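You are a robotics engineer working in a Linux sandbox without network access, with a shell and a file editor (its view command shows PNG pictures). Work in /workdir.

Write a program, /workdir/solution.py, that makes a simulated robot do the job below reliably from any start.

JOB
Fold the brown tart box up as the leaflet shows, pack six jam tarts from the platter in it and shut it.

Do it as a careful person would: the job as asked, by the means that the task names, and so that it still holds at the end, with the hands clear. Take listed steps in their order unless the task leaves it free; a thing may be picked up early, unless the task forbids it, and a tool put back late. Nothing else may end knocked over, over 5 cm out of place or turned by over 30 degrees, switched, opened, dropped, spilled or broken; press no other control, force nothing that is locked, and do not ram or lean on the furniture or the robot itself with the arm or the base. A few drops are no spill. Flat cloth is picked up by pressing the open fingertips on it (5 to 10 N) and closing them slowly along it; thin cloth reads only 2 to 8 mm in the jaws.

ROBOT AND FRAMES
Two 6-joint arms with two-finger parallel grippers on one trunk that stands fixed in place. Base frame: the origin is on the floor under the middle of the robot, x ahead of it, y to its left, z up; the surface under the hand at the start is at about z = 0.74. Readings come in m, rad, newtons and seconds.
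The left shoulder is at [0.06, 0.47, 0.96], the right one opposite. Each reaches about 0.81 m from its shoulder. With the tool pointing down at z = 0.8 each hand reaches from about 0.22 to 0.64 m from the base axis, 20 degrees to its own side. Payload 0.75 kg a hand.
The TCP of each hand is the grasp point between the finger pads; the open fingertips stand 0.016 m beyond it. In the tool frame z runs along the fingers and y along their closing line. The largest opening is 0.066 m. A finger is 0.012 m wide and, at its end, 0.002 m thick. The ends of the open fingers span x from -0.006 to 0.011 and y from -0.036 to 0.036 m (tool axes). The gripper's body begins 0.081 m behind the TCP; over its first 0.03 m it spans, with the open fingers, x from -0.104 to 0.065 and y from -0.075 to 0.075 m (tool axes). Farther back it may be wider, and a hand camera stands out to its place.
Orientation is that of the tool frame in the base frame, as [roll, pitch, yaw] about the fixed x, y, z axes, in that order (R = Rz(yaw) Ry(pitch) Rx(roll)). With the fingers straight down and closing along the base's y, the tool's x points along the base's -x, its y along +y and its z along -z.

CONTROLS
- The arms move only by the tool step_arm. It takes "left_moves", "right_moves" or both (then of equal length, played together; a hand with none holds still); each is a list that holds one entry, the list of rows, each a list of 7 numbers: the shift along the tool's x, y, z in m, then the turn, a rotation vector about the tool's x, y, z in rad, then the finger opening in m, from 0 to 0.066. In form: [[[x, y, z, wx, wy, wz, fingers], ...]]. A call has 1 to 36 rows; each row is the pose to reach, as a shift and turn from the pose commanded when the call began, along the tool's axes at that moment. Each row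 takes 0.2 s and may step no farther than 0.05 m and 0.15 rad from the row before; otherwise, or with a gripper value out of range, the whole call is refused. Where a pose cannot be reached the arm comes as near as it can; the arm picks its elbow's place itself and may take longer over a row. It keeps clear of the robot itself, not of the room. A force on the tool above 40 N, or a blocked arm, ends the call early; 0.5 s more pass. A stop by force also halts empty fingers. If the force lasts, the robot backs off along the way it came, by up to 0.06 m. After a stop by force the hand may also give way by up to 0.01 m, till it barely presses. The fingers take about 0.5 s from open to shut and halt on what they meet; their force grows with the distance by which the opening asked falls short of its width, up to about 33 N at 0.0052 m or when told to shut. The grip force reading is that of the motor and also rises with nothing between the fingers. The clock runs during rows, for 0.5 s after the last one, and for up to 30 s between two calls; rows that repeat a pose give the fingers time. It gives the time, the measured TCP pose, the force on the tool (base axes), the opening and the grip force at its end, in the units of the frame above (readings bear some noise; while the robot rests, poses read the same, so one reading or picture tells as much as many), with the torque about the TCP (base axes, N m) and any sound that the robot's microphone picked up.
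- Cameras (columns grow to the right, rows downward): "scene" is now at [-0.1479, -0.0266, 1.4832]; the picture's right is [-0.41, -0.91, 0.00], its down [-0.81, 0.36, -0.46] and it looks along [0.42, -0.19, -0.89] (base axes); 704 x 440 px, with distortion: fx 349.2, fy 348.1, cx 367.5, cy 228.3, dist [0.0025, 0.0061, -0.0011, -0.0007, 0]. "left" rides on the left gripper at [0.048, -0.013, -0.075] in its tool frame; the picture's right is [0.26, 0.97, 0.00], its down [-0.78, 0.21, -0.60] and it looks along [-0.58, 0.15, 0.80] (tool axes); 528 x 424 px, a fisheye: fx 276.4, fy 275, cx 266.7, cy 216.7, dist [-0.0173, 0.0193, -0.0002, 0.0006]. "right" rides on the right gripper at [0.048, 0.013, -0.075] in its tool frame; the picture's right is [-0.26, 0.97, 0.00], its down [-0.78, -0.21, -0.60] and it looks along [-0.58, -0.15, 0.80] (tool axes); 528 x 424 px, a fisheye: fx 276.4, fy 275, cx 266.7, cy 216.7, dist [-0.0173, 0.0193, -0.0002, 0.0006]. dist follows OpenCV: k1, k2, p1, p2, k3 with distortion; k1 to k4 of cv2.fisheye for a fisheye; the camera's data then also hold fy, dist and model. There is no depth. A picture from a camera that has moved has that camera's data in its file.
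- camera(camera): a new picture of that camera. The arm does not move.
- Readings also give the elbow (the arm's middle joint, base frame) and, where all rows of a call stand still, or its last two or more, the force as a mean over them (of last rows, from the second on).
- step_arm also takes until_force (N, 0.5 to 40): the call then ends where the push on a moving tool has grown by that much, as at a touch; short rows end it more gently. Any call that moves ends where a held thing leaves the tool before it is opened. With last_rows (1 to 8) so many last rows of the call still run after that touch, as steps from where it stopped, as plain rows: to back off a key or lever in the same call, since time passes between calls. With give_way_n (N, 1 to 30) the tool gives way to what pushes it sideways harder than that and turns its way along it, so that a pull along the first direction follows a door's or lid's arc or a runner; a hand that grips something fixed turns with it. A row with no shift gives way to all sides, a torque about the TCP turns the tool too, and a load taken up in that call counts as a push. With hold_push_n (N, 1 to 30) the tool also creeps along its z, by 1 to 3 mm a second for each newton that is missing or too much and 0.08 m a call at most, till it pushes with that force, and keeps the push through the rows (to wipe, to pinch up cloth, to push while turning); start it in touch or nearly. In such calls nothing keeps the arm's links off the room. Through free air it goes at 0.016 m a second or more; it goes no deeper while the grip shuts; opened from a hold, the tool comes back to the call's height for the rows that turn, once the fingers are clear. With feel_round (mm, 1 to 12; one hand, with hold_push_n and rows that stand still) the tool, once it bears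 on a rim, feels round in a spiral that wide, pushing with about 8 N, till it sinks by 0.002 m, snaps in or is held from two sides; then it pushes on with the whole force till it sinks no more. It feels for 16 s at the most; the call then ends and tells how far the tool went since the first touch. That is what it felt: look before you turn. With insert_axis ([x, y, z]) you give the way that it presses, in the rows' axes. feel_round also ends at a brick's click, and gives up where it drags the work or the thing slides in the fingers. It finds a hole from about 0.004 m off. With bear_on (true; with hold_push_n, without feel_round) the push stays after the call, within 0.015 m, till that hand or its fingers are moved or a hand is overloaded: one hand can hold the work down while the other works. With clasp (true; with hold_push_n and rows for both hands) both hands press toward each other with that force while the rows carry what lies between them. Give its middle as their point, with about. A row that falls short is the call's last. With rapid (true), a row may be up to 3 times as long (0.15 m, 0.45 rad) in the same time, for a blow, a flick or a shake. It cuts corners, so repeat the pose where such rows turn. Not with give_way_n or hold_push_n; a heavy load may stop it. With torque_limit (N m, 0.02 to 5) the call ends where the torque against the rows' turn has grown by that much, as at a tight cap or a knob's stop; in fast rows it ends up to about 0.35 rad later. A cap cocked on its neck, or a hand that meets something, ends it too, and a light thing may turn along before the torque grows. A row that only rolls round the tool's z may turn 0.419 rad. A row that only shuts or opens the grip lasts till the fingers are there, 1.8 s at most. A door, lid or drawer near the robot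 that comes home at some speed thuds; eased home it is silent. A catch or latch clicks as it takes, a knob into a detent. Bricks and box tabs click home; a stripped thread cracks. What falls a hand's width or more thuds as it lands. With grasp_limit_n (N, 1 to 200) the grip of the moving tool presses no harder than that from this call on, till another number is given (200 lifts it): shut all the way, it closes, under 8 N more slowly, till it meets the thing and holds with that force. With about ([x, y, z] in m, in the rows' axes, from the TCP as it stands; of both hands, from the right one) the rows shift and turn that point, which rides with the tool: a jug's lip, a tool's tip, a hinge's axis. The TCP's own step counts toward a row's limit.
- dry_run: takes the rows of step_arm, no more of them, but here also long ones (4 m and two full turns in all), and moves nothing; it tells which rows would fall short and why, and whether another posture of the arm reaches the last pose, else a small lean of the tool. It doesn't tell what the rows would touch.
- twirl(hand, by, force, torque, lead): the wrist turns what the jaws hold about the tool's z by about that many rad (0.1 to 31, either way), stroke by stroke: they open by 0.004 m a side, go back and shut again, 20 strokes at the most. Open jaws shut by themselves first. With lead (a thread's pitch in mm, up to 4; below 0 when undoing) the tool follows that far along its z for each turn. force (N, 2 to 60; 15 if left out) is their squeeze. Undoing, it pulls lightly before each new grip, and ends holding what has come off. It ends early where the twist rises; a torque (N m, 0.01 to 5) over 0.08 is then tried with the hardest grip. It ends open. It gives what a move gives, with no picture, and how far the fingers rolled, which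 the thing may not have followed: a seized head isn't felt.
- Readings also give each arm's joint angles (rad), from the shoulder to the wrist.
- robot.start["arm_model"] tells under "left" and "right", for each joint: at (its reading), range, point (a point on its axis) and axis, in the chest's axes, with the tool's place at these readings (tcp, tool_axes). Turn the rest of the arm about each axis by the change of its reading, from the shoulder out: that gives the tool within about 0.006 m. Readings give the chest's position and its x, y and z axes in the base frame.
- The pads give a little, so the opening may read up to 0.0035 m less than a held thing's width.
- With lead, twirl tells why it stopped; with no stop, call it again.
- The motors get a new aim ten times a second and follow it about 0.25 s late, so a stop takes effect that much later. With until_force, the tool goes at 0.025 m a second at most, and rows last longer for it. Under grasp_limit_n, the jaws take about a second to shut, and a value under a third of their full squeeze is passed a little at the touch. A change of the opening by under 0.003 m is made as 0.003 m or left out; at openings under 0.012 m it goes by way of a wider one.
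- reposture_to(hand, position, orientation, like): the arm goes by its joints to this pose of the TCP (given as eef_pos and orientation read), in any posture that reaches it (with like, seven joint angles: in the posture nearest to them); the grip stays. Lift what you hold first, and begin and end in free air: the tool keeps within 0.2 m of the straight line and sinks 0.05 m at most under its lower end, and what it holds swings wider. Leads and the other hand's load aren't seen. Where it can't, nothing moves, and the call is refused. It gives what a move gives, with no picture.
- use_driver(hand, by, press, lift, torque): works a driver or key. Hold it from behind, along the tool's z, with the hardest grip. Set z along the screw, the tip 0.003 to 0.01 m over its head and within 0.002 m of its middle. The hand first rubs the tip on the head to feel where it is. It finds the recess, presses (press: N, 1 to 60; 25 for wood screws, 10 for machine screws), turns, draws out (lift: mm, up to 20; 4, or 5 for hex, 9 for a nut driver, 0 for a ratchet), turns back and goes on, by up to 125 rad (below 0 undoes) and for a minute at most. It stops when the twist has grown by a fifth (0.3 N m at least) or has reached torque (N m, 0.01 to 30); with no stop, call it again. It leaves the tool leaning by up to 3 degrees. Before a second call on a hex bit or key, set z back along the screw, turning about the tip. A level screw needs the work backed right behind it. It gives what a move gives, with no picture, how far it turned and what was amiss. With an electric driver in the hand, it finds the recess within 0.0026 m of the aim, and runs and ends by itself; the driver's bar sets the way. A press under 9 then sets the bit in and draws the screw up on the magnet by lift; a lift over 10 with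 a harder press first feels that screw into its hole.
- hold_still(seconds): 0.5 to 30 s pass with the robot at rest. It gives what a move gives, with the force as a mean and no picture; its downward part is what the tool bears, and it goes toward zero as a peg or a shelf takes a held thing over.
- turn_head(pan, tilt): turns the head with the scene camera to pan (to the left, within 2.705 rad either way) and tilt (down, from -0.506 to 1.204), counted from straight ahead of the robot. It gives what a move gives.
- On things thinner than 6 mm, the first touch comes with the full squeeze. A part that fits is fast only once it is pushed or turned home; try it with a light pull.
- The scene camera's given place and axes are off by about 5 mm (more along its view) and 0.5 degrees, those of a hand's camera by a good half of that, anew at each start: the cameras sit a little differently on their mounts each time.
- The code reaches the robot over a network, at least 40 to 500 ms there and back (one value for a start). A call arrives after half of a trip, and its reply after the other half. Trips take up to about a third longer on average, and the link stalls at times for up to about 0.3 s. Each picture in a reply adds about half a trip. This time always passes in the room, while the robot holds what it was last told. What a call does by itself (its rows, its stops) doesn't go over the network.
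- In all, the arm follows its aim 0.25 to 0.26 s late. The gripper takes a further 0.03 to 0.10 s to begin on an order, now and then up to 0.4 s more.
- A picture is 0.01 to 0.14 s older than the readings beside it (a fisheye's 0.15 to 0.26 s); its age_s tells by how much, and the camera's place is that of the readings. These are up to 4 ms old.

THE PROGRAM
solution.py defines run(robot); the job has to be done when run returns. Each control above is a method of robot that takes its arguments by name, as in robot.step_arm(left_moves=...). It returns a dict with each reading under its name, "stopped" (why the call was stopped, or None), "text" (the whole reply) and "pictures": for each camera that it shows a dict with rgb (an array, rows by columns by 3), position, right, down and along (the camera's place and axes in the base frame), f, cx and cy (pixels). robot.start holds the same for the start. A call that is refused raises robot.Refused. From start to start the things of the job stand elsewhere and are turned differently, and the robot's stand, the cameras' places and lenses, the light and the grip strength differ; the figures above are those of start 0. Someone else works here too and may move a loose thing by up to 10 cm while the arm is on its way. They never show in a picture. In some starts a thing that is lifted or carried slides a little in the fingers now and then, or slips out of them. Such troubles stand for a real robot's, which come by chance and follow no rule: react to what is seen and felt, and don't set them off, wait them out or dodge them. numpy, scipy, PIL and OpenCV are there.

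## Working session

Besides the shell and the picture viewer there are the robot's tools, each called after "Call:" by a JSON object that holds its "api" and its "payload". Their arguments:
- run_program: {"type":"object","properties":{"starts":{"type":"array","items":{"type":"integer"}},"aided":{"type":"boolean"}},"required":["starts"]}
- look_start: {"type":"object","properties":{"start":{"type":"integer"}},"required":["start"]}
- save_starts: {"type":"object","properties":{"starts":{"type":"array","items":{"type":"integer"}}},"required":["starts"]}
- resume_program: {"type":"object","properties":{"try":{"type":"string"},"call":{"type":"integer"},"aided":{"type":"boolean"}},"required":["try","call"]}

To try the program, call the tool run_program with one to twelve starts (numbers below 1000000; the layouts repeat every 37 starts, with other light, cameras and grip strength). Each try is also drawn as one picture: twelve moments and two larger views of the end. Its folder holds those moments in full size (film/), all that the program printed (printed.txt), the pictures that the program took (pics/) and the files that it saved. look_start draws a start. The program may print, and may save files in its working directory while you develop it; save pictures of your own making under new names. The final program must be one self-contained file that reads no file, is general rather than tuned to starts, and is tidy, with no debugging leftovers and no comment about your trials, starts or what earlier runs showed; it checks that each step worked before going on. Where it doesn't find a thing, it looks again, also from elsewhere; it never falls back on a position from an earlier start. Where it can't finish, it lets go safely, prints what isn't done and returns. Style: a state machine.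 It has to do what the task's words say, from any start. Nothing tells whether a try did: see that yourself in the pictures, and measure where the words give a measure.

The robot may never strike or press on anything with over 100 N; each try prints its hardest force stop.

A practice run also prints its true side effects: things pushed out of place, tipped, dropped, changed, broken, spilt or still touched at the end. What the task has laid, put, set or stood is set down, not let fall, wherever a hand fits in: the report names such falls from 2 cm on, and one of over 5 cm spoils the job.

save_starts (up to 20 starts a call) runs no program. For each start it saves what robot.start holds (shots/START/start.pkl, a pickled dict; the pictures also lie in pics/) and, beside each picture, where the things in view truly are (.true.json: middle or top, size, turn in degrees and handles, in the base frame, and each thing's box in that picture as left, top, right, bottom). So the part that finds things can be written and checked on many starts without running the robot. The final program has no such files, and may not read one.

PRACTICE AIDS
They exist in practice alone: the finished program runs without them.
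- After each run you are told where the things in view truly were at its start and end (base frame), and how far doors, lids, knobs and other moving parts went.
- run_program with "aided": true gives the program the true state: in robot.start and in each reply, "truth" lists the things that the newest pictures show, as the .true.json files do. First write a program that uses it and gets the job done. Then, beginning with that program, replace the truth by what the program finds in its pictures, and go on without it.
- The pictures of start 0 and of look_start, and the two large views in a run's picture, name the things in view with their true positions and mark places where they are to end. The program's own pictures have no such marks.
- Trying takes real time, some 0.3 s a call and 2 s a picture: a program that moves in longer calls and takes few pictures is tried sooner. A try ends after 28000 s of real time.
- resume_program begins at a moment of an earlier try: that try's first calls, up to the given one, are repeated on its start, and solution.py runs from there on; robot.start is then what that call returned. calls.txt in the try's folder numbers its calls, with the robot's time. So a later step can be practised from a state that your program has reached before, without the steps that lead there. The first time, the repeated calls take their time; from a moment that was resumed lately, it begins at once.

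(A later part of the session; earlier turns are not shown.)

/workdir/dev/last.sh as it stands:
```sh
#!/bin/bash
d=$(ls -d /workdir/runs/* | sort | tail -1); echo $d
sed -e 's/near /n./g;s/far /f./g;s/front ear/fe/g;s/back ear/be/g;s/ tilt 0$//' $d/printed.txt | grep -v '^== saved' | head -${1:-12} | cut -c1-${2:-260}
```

Call:
{"api": "resume_program", "payload": {"try": "107_start3", "call": 279, "aided": true}}

```text
start 3: the program ran to its end; ended at 474 s after 22 calls; force stops 0; side effects: tart box left front ear is still touched; picture: runs/108_start3/film.png
truly, at the start (base frame, m): brown tart box middle [0.439, -0.214, 0.742], turned 173.0 degrees; jam tart middle [0.573, 0.11, 0.761], turned 18.0 degrees; brown tart box inside top [0.438, -0.215, 0.743], turned 173.0 degrees; jam tart middle [0.577, 0.196, 0.761], turned 42.0 degrees; jam tart middle [0.566, 0.018, 0.761], turned 32.0 degrees; jam tart middle [0.491, 0.204, 0.761], turned 78.0 degrees; jam tart middle [0.486, 0.11, 0.761], turned 1.0 degrees; jam tart middle [0.483, 0.027, 0.761], turned 43.0 degrees; brown tart box front wall middle [0.454, -0.091, 0.742], turned to -0.1 degrees (shut 90.0, open 0.0); brown tart box right front ear middle [0.338, -0.074, 0.742], turned to 0.0 degrees (shut 90.0, open 0.0); brown tart box wall top middle [0.458, -0.067, 0.742], turned to -0.0 degrees (shut 90.0, open 0.0); brown tart box right side middle [0.321, -0.198, 0.742], turned to 0.0 degrees (shut 90.0, open 0.0); brown tart box inner wall middle [0.461, -0.042, 0.742], turned to -0.0 degrees (shut 90.0, open 0.0); brown tart box left front ear middle [0.572, -0.104, 0.742], turned to 0.0 degrees (shut 90.0, open 0.0); brown tart box left side middle [0.556, -0.229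, 0.742], turned to 0.0 degrees (shut 90.0, open 0.0); platter middle [0.529, 0.111, 0.745], turned -3.0 degrees
truly, at the end (base frame, m): brown tart box middle [0.425, -0.168, 0.741], turned 164.0 degrees; jam tart middle [0.574, 0.114, 0.761], turned 17.0 degrees; brown tart box inside top [0.425, -0.169, 0.743], turned 164.0 degrees; jam tart middle [0.579, 0.2, 0.761], turned 41.0 degrees; jam tart middle [0.565, 0.023, 0.761], turned 31.0 degrees; jam tart middle [0.493, 0.209, 0.761], turned 77.0 degrees; jam tart middle [0.487, 0.116, 0.761], turned 1.0 degrees; jam tart middle [0.483, 0.033, 0.761], turned 43.0 degrees; brown tart box right side middle [0.327, -0.139, 0.762], turned to 72.7 degrees (shut 90.0, open 0.0); brown tart box left front ear middle [0.529, -0.086, 0.769], turned to 72.2 degrees (shut 90.0, open 0.0); brown tart box front wall middle [0.458, -0.055, 0.756], turned to 43.2 degrees (shut 90.0, open 0.0); brown tart box wall top middle [0.463, -0.037, 0.773], turned to 0.3 degrees (shut 90.0, open 0.0); brown tart box inner wall middle [0.462, -0.042, 0.796], turned to 65.0 degrees (shut 90.0, open 0.0); brown tart box right front ear middle [0.38, -0.042, 0.77], turned to 69.3 degrees (shut 90.0, open 0.0); brown tart box left side middle [0.523, -0.196, 0.763], turned to 75.9 degrees (shut 90.0, open 0.0); brown tart box right back ear middle [0.322, -0.24, 0.769], turned to 89.9 degrees (shut 90.0, open 0.0)
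truly, parts that move: brown tart box front wall turns from 90 (shut) to 0 (open) degrees: -0.1 at the start, -0.1 to 90.3 on the way, 43.2 at the end; brown tart box right front ear turns from 90 (shut) to 0 (open) degrees: 0 at the start, 0 to 90.5 on the way, 69.3 at the end; brown tart box wall top turns from 90 (shut) to 0 (open) degrees: -0 at the start, -0 to 9.3 on the way, 0.3 at the end; brown tart box right side turns from 90 (shut) to 0 (open) degrees: 0 at the start, 0 to 85 on the way, 72.7 at the end; brown tart box inner wall turns from 90 (shut) to 0 (open) degrees: -0 at the start, -0 to 113.6 on the way, 65 at the end; brown tart box left front ear turns from 90 (shut) to 0 (open) degrees: 0 at the start, 0 to 75.5 on the way, 72.2 at the end; brown tart box left side turns from 90 (shut) to 0 (open) degrees: 0 at the start, 0 to 90.6 on the way, 75.9 at the end; brown tart box right back ear turns from 90 (shut) to 0 (open) degrees: 90 at the start, 89.9 to 90 on the way, 89.9 at the end
281 450s B [-70.  71.  45.] want [-64.  78.  39.] in [-98.3  57.1  36. ] w 32.8 sq 0.4 F [ 1. -8.  3.] near front ear=88.5 far side=90.6 far back ear=88.2 near side=84.2 inner=110.0 top=9.3 front=83.7 back=25.1 box=[0.408, -0.209] -5.0 tilt 0
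283 452s B [-71.  69.  43.] want [-64.  78.  37.] in [-99.7  55.3  34.5] w 32.5 sq 0.7 F [-2.  0.  8.] near front ear=88.7 far side=90.6 far back ear=88.2 near side=85.0 inner=113.6 top=9.3 front=84.5 back=25.1 box=[0.408, -0.209] -5.0 tilt 0
== saved  at call 283
285 455s let go in [118.9 -56.6  81.4] w 25.7 sq 0.0 F [ 1.  1. -2.] near side=73.1 far back ear=88.1 near front ear=72.0 far side=77.4 near back ear=89.9 front=47.2 back=24.6 inner=65.4 box=[0.423, -0.171] -16.0 tilt 0
   aided 288 near side=73.1 near front ear=72.0 inner=65.4 far front ear=75.5 top=0.3 front=47.2 near back ear=89.9 far side=77.4 box=[0.423, -0.171] -16.0 tilt 0
291 462s over in [48.1 74.6 42.8] w 34.8 sq 0.1 F [ 4.  5. -1.] near side=73.1 far front ear=73.7 inner=65.1 front=45.4 top=0.3 near front ear=71.0 far side=76.2 near back ear=89.9 box=[0.423, -0.171] -16.0 tilt 0
== saved  at call 291
293 465s (24, 107) want [48. 76. 33.] in [45.4 74.5 31.1] w 27.8 sq 0.1 F [ 4.  5. -1.] near side=73.0 far front ear=73.6 front=45.3 inner=65.0 top=0.3 near front ear=70.9 far side=76.2 near back ear=89.9 box=[0.423, -0.171] -16.0 tilt 0
295 467s (45, 107) want [48. 82. 24.] in [45.5 79.9 17.8] w 21.7 sq 0.0 F [-3. -6.  0.] near side=73.0 far front ear=73.6 front=45.3 top=0.3 inner=65.0 near front ear=70.9 far side=76.2 near back ear=89.9 box=[0.423, -0.171] -16.0 tilt 0
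297 470s (65, 106) want [48. 90. 19.] in [45.6 86.7 11.7] w 13.8 sq 0.1 F [-2. -4.  1.] near side=72.9 far front ear=72.7 front=43.7 top=0.3 inner=65.0 near front ear=69.8 far side=76.1 near back ear=89.9 box=[0.424, -0.169] -16.0 tilt 0
299 472s (80, 100) want [48. 94. 17.] in [45.8 89.4  8.6] w 10.7 sq 0.1 F [-3. -6.  1.] near side=72.8 far front ear=72.5 front=43.5 top=0.3 inner=65.0 near front ear=69.5 far side=76.1 near back ear=89.9 box=[0.425, -0.169] -16.0 tilt 0
301 474s (90, 90) want [48. 93. 16.] in [46.5 91.3  8.7] w 10.7 sq 0.0 F [-1. -2.  1.] near side=72.7 far front ear=72.2 front=43.2 top=0.3 inner=65.0 near front ear=69.3 far side=75.9 near back ear=89.9 box=[0.425, -0.168] -16.0 tilt 0
== saved  at call 301
```

```bash
cd /workdir; dev/last.sh 5
```

```text
/workdir/runs/108_start3
281 450s B [-70.  71.  45.] want [-64.  78.  39.] in [-98.3  57.1  36. ] w 32.8 sq 0.4 F [ 1. -8.  3.] n.fe=88.5 f.side=90.6 f.be=88.2 n.side=84.2 inner=110.0 top=9.3 front=83.7 back=25.1 box=[0.408, -0.209] -5.0
283 452s B [-71.  69.  43.] want [-64.  78.  37.] in [-99.7  55.3  34.5] w 32.5 sq 0.7 F [-2.  0.  8.] n.fe=88.7 f.side=90.6 f.be=88.2 n.side=85.0 inner=113.6 top=9.3 front=84.5 back=25.1 box=[0.408, -0.209] -5.0
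285 455s let go in [118.9 -56.6  81.4] w 25.7 sq 0.0 F [ 1.  1. -2.] n.side=73.1 f.be=88.1 n.fe=72.0 f.side=77.4 n.be=89.9 front=47.2 back=24.6 inner=65.4 box=[0.423, -0.171] -16.0
   aided 288 n.side=73.1 n.fe=72.0 inner=65.4 f.fe=75.5 top=0.3 front=47.2 n.be=89.9 f.side=77.4 box=[0.423, -0.171] -16.0
291 462s over in [48.1 74.6 42.8] w 34.8 sq 0.1 F [ 4.  5. -1.] n.side=73.1 f.fe=73.7 inner=65.1 front=45.4 top=0.3 n.fe=71.0 f.side=76.2 n.be=89.9 box=[0.423, -0.171] -16.0
```

```bash
cd /workdir; ls; ls dev; wc -l dev/*.py
```

```text
dev
pics
runs
shots
solution.py
start0
__pycache__
ba.py
ba2.py
base.py
cam.py
dbg.py
ex.py
feas.py
fit0.py
kin.py
last.sh
lib.py
mont.py
ops.py
ops2.py
p1_geometry.py
p2_box.py
p3_vision.py
p4_motion.py
p5_room.py
p6_work.py
p7_scene.py
    32 dev/ba.py
    83 dev/ba2.py
    29 dev/base.py
    25 dev/cam.py
    40 dev/dbg.py
    51 dev/ex.py
    27 dev/feas.py
    55 dev/fit0.py
    26 dev/kin.py
    13 dev/lib.py
    12 dev/mont.py
   325 dev/ops.py
   345 dev/ops2.py
   125 dev/p1_geometry.py
   115 dev/p2_box.py
   317 dev/p3_vision.py
   206 dev/p4_motion.py
    97 dev/p5_room.py
   146 dev/p6_work.py
    34 dev/p7_scene.py
  2103 total
```

```bash
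cd /workdir/dev; cat p1_geometry.py p2_box.py
```

```text
import copy
import itertools

import cv2
import numpy as np
from scipy.ndimage import map_coordinates
from scipy.spatial import cKDTree
from scipy.spatial.transform import Rotation

# ---------------------------------------------------------------- geometry

MM = 0.001
DEG = np.pi / 180
EX, EY, EZ = np.eye(3)
TABLE_Z = 0.74


def unit(v):
    v = np.asarray(v, float)
    return v / (np.linalg.norm(v, axis=-1, keepdims=True) + 1e-12)


def cross(a, b):
    a, b = np.asarray(a), np.asarray(b)
    return a[..., [1, 2, 0]] * b[..., [2, 0, 1]] - a[..., [2, 0, 1]] * b[..., [1, 2, 0]]


def rot(vector):
    return cv2.Rodrigues(np.asarray(vector, float))[0]


def rotvec(matrix):
    return Rotation.from_matrix(matrix).as_rotvec()


def rot_y(a):
    c, s = np.cos(a), np.sin(a)
    return np.array([[c, 0, s], [0, 1.0, 0], [-s, 0, c]])


def rot_z(a):
    c, s = np.cos(a), np.sin(a)
    return np.array([[c, -s, 0], [s, c, 0], [0, 0, 1.0]])


def wrap(angle, period=2 * np.pi):
    return (angle + period / 2) % period - period / 2


def tool_axes(along, closing):
    """Tool orientation with the fingers along one vector, closing along another."""
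    z = unit(along)
    y = unit(closing - z * (z @ closing))
    return np.column_stack([cross(y, z), y, z])


DOWN = tool_axes(-EZ, EY)

# ---------------------------------------------------------------- arm kinematics

HANDS = ("left", "right")
SIDE = {"left": 1.0, "right": -1.0}
OTHER = {"left": "right", "right": "left"}
JOINT_MIN = np.array([-3.05, -1.81, 0.30, -3.05, -1.83, -3.05])
JOINT_MAX = np.array([3.05, 1.22, 3.10, 3.05, 2.19, 3.05])
UPPER_ARM = np.array([0.0595, 0.0, 0.3])
FOREARM = 0.3
WRIST_TO_TCP = 0.1998


def shoulder(hand):
    return np.array([0.06, 0.47 * SIDE[hand], 0.96])


def chain(hand, q):
    """TCP position and axes, then a point on each joint's axis and that axis."""
    k, top = -SIDE[hand], shoulder(hand)
    r0 = rot_z(k * q[0])
    r2 = r0 @ rot_y(q[1] + q[2])
    elbow = top + r0 @ rot_y(q[1]) @ UPPER_ARM
    wrist = elbow + r2[:, 2] * FOREARM
    r3 = r2 @ rot_z(k * q[3])
    r5 = r3 @ rot_y(q[4]) @ rot_z(k * q[5])
    points = np.array([top, top, elbow, wrist, wrist, wrist])
    axes = np.array([k * EZ, r0[:, 1], r0[:, 1], k * r2[:, 2], r3[:, 1], k * r5[:, 2]])
    return wrist + r5[:, 2] * WRIST_TO_TCP, r5, points, axes


def forward(hand, q):
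    return chain(hand, q)[:2]


def inverse(hand, position, axes, like=None):
    """Joint angles for a pose, with the wrist posture nearest to `like`."""
    k = -SIDE[hand]
    w = position - axes[:, 2] * WRIST_TO_TCP - shoulder(hand)
    a, crank = np.linalg.norm(UPPER_ARM), np.arctan2(UPPER_ARM[0], UPPER_ARM[2])
    bend = np.arccos(np.clip((w @ w - a * a - FOREARM ** 2) / (2 * a * FOREARM), -1, 1))
    yaw = np.arctan2(w[1], w[0])
    q1 = (np.arctan2(np.hypot(w[0], w[1]), w[2]) - crank
          - np.arctan2(FOREARM * np.sin(bend), a + FOREARM * np.cos(bend)))
    q2 = bend + crank
    m = (rot_z(yaw) @ rot_y(q1 + q2)).T @ axes
    options = [np.array([k * yaw, q1, q2, k * np.arctan2(s * m[1, 2], s * m[0, 2]),
                         s * np.arccos(np.clip(m[2, 2], -1, 1)),
                         k * np.arctan2(s * m[2, 1], -s * m[2, 0])]) for s in (1, -1)]
    if like is None:
        return min(options, key=lambda q: abs(q[3]))
    return min((like + wrap(q - like) for q in options), key=lambda q: abs(q - like).sum())


def joint_margin(q):
    return min((q - JOINT_MIN).min(), (JOINT_MAX - q).min())


def gravity_torque(hand, q):
    """Rough torque of the links' weight about each joint."""
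    _, axes, points, joint_axes = chain(hand, q)
    masses = ((0.8, (points[1] + points[2]) / 2, 2), (0.9, 0.4 * points[2] + 0.6 * points[3], 3),
              (0.9, points[3] + 0.09 * axes[:, 2], 6))
    torque = np.zeros(6)
    for mass, centre, joints in masses:
        torque[:joints] += (cross(centre - points, -9.8 * mass * EZ) * joint_axes).sum(1)[:joints]
    return torque

# ---------------------------------------------------------------- the box
# Box frame: origin in the middle of the floor panel, halfway through the card;
# y points to the front wall, z up.  "Far" is the +x side, "near" the -x side.

HALF_CARD = 1.5 * MM
SIDE_X, EAR_Y, FRONT_Y, TOP_Y, INNER_Y = 96.5, 98.2, 101.7, 144.7, 151.5
BACK_Y, LID_Y, FLAP_Y, WING_X = -101.6, -145.0, -338.5, 91.8


class Panel:
    """A stiff piece of the blank.  The outline is in mm, as it lies flat."""

    def __init__(self, parent, pivot, axis, outline, creases):
        self.parent = parent
        self.pivot = np.array([*pivot, 0.0]) * MM
        self.axis = np.array([*axis, 0.0])
        self.outline = np.array(outline, float) * MM
        self.creases = creases          # sides of the outline that are not cut edges


def make_panels():
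    def both(half):
        return half + [(-x, y) for x, y in reversed(half)]

    panels = {
        "floor": Panel(None, (0, 0), (1, 0), both([(SIDE_X, FRONT_Y), (SIDE_X, BACK_Y)]), (0, 1, 2, 3)),
        "front": Panel("floor", (0, FRONT_Y), (1, 0), both([(98.5, TOP_Y), (98.5, FRONT_Y)]), (1, 3)),
        "top": Panel("front", (0, TOP_Y), (1, 0), both([(94, INNER_Y), (94, TOP_Y)]), (1, 3)),
        "inner": Panel("top", (0, INNER_Y), (1, 0), both(
            [(37, 192.8), (39, 195.8), (67, 195.8), (69, 192.8), (91.3, 192.8), (94, INNER_Y)]), (5,)),
        "back": Panel("floor", (0, BACK_Y), (-1, 0), both([(SIDE_X, BACK_Y), (SIDE_X, LID_Y)]), (1, 3)),
        "lid": Panel("back", (0, LID_Y), (-1, 0), both([(WING_X, LID_Y), (WING_X, FLAP_Y)]), (0, 1, 2, 3)),
        "flap": Panel("lid", (0, FLAP_Y), (-1, 0), both([(87.6, FLAP_Y), (75.6, -373.8)]), (3,)),
    }
    for name, s in (("far", 1), ("near", -1)):
        def half(parent, pivot, axis, outline, creases):
            return Panel(parent, (s * pivot[0], pivot[1]), axis, [(s * x, y) for x, y in outline], creases)

        side = name + " side"
        panels[side] = half("floor", (SIDE_X, 0), (0, -s), [
            (SIDE_X, EAR_Y), (140, EAR_Y), (140, -EAR_Y), (SIDE_X, -EAR_Y)], (0, 2, 3))
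        panels[name + " front ear"] = half(side, (119, EAR_Y), (1, 0), [
            (100, EAR_Y), (100, 154.3), (128, 154.3), (138.1, 134.3), (138.1, EAR_Y)], (4,))
        panels[name + " back ear"] = half(side, (119, -EAR_Y), (-1, 0), [
            (100, -EAR_Y), (100, -149.6), (128, -149.6), (138.1, -129.4), (138.1, -EAR_Y)], (4,))
        panels[name + " wing"] = half("lid", (WING_X, -240), (0, -s), [
            (WING_X, -151), (102.4, -154.5), (111.9, -162.9), (127.3, -189), (127.3, -318.7),
            (WING_X, -333)], (5,))
    return panels


PANELS = make_panels()
NAMES = list(PANELS)
FOLDS = NAMES[1:]
SLOTS = [np.array([(s * 35, 92.8), (s * 71.5, 92.8), (s * 71.5, 97.2), (s * 35, 97.2)]) * MM for s in (1, -1)]


def panel_poses(origin, axes, angles):
    """For each panel the (R, t) that takes its flat coordinates to the base frame."""
    poses = {"floor": (axes, origin)}
    for name in FOLDS:
        panel = PANELS[name]
        r, t = poses[panel.parent]
        turn = rot(panel.axis * angles.get(name, 0.0))
        poses[name] = (r @ turn, t + r @ (panel.pivot - turn @ panel.pivot))
    return poses


def inside(outline, points, margin=0.0):
    """Which 2-D points lie within the convex hull of an outline, by at least a margin."""
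    hull = cv2.convexHull(outline.astype(np.float32))[:, 0].astype(float)
    along = unit(np.roll(hull, -1, 0) - hull)
    inward = along[:, ::-1] * [-1, 1]
    return (points @ inward.T - (hull * inward).sum(1) > margin).all(1)


def sample_cut_edges():
    """Points along all cut edges: panel, edge number, flat position and outward normal."""
    rings = [(name, p.outline, p.creases, 1) for name, p in PANELS.items()]
    rings += [("floor", slot, (), -1) for slot in SLOTS]
    rows, edge = [], 0
    for name, outline, creases, sense in rings:
        following = np.roll(outline, -1, 0)
        sense *= np.sign((outline[:, 0] * following[:, 1] - outline[:, 1] * following[:, 0]).sum())
        for i, (a, b) in enumerate(zip(outline, following)):
            length = np.linalg.norm(b - a)
            if i in creases or length < 4.2 * MM:
                continue
            normal = sense * unit(b - a)[::-1] * [1, -1]
            count = max(1, int(length / (4 * MM)))
            rows += [(NAMES.index(name), edge, *(a + (b - a) * (k + 0.5) / count), 0, *normal, 0)
                     for k in range(count)]
            edge += 1
    rows = np.array(rows)
    return rows[:, 0].astype(int), rows[:, 1].astype(int), rows[:, 2:5], rows[:, 5:8]


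EDGE_PANEL, EDGE_NUMBER, EDGE_POINT, EDGE_NORMAL = sample_cut_edges()


def first_hit(poses, eye, directions):
    """For rays from the eye: the distance to the nearest panel's face, and that panel."""
    best, which = np.full(len(directions), np.inf), np.full(len(directions), -1)
    for i, name in enumerate(NAMES):
        r, t = poses[name]
        start, d = (eye - t) @ r, directions @ r
        with np.errstate(divide="ignore", invalid="ignore"):
            reach = (np.sign(start[2]) * HALF_CARD - start[2]) / d[:, 2]
            spot = start[:2] + d[:, :2] * reach[:, None]
            hit = (reach > 0) & (reach < best) & inside(PANELS[name].outline, spot)
            if name == "floor":
                hit &= ~inside(SLOTS[0], spot) & ~inside(SLOTS[1], spot)
        best[hit], which[hit] = reach[hit], i
    return best, which
```

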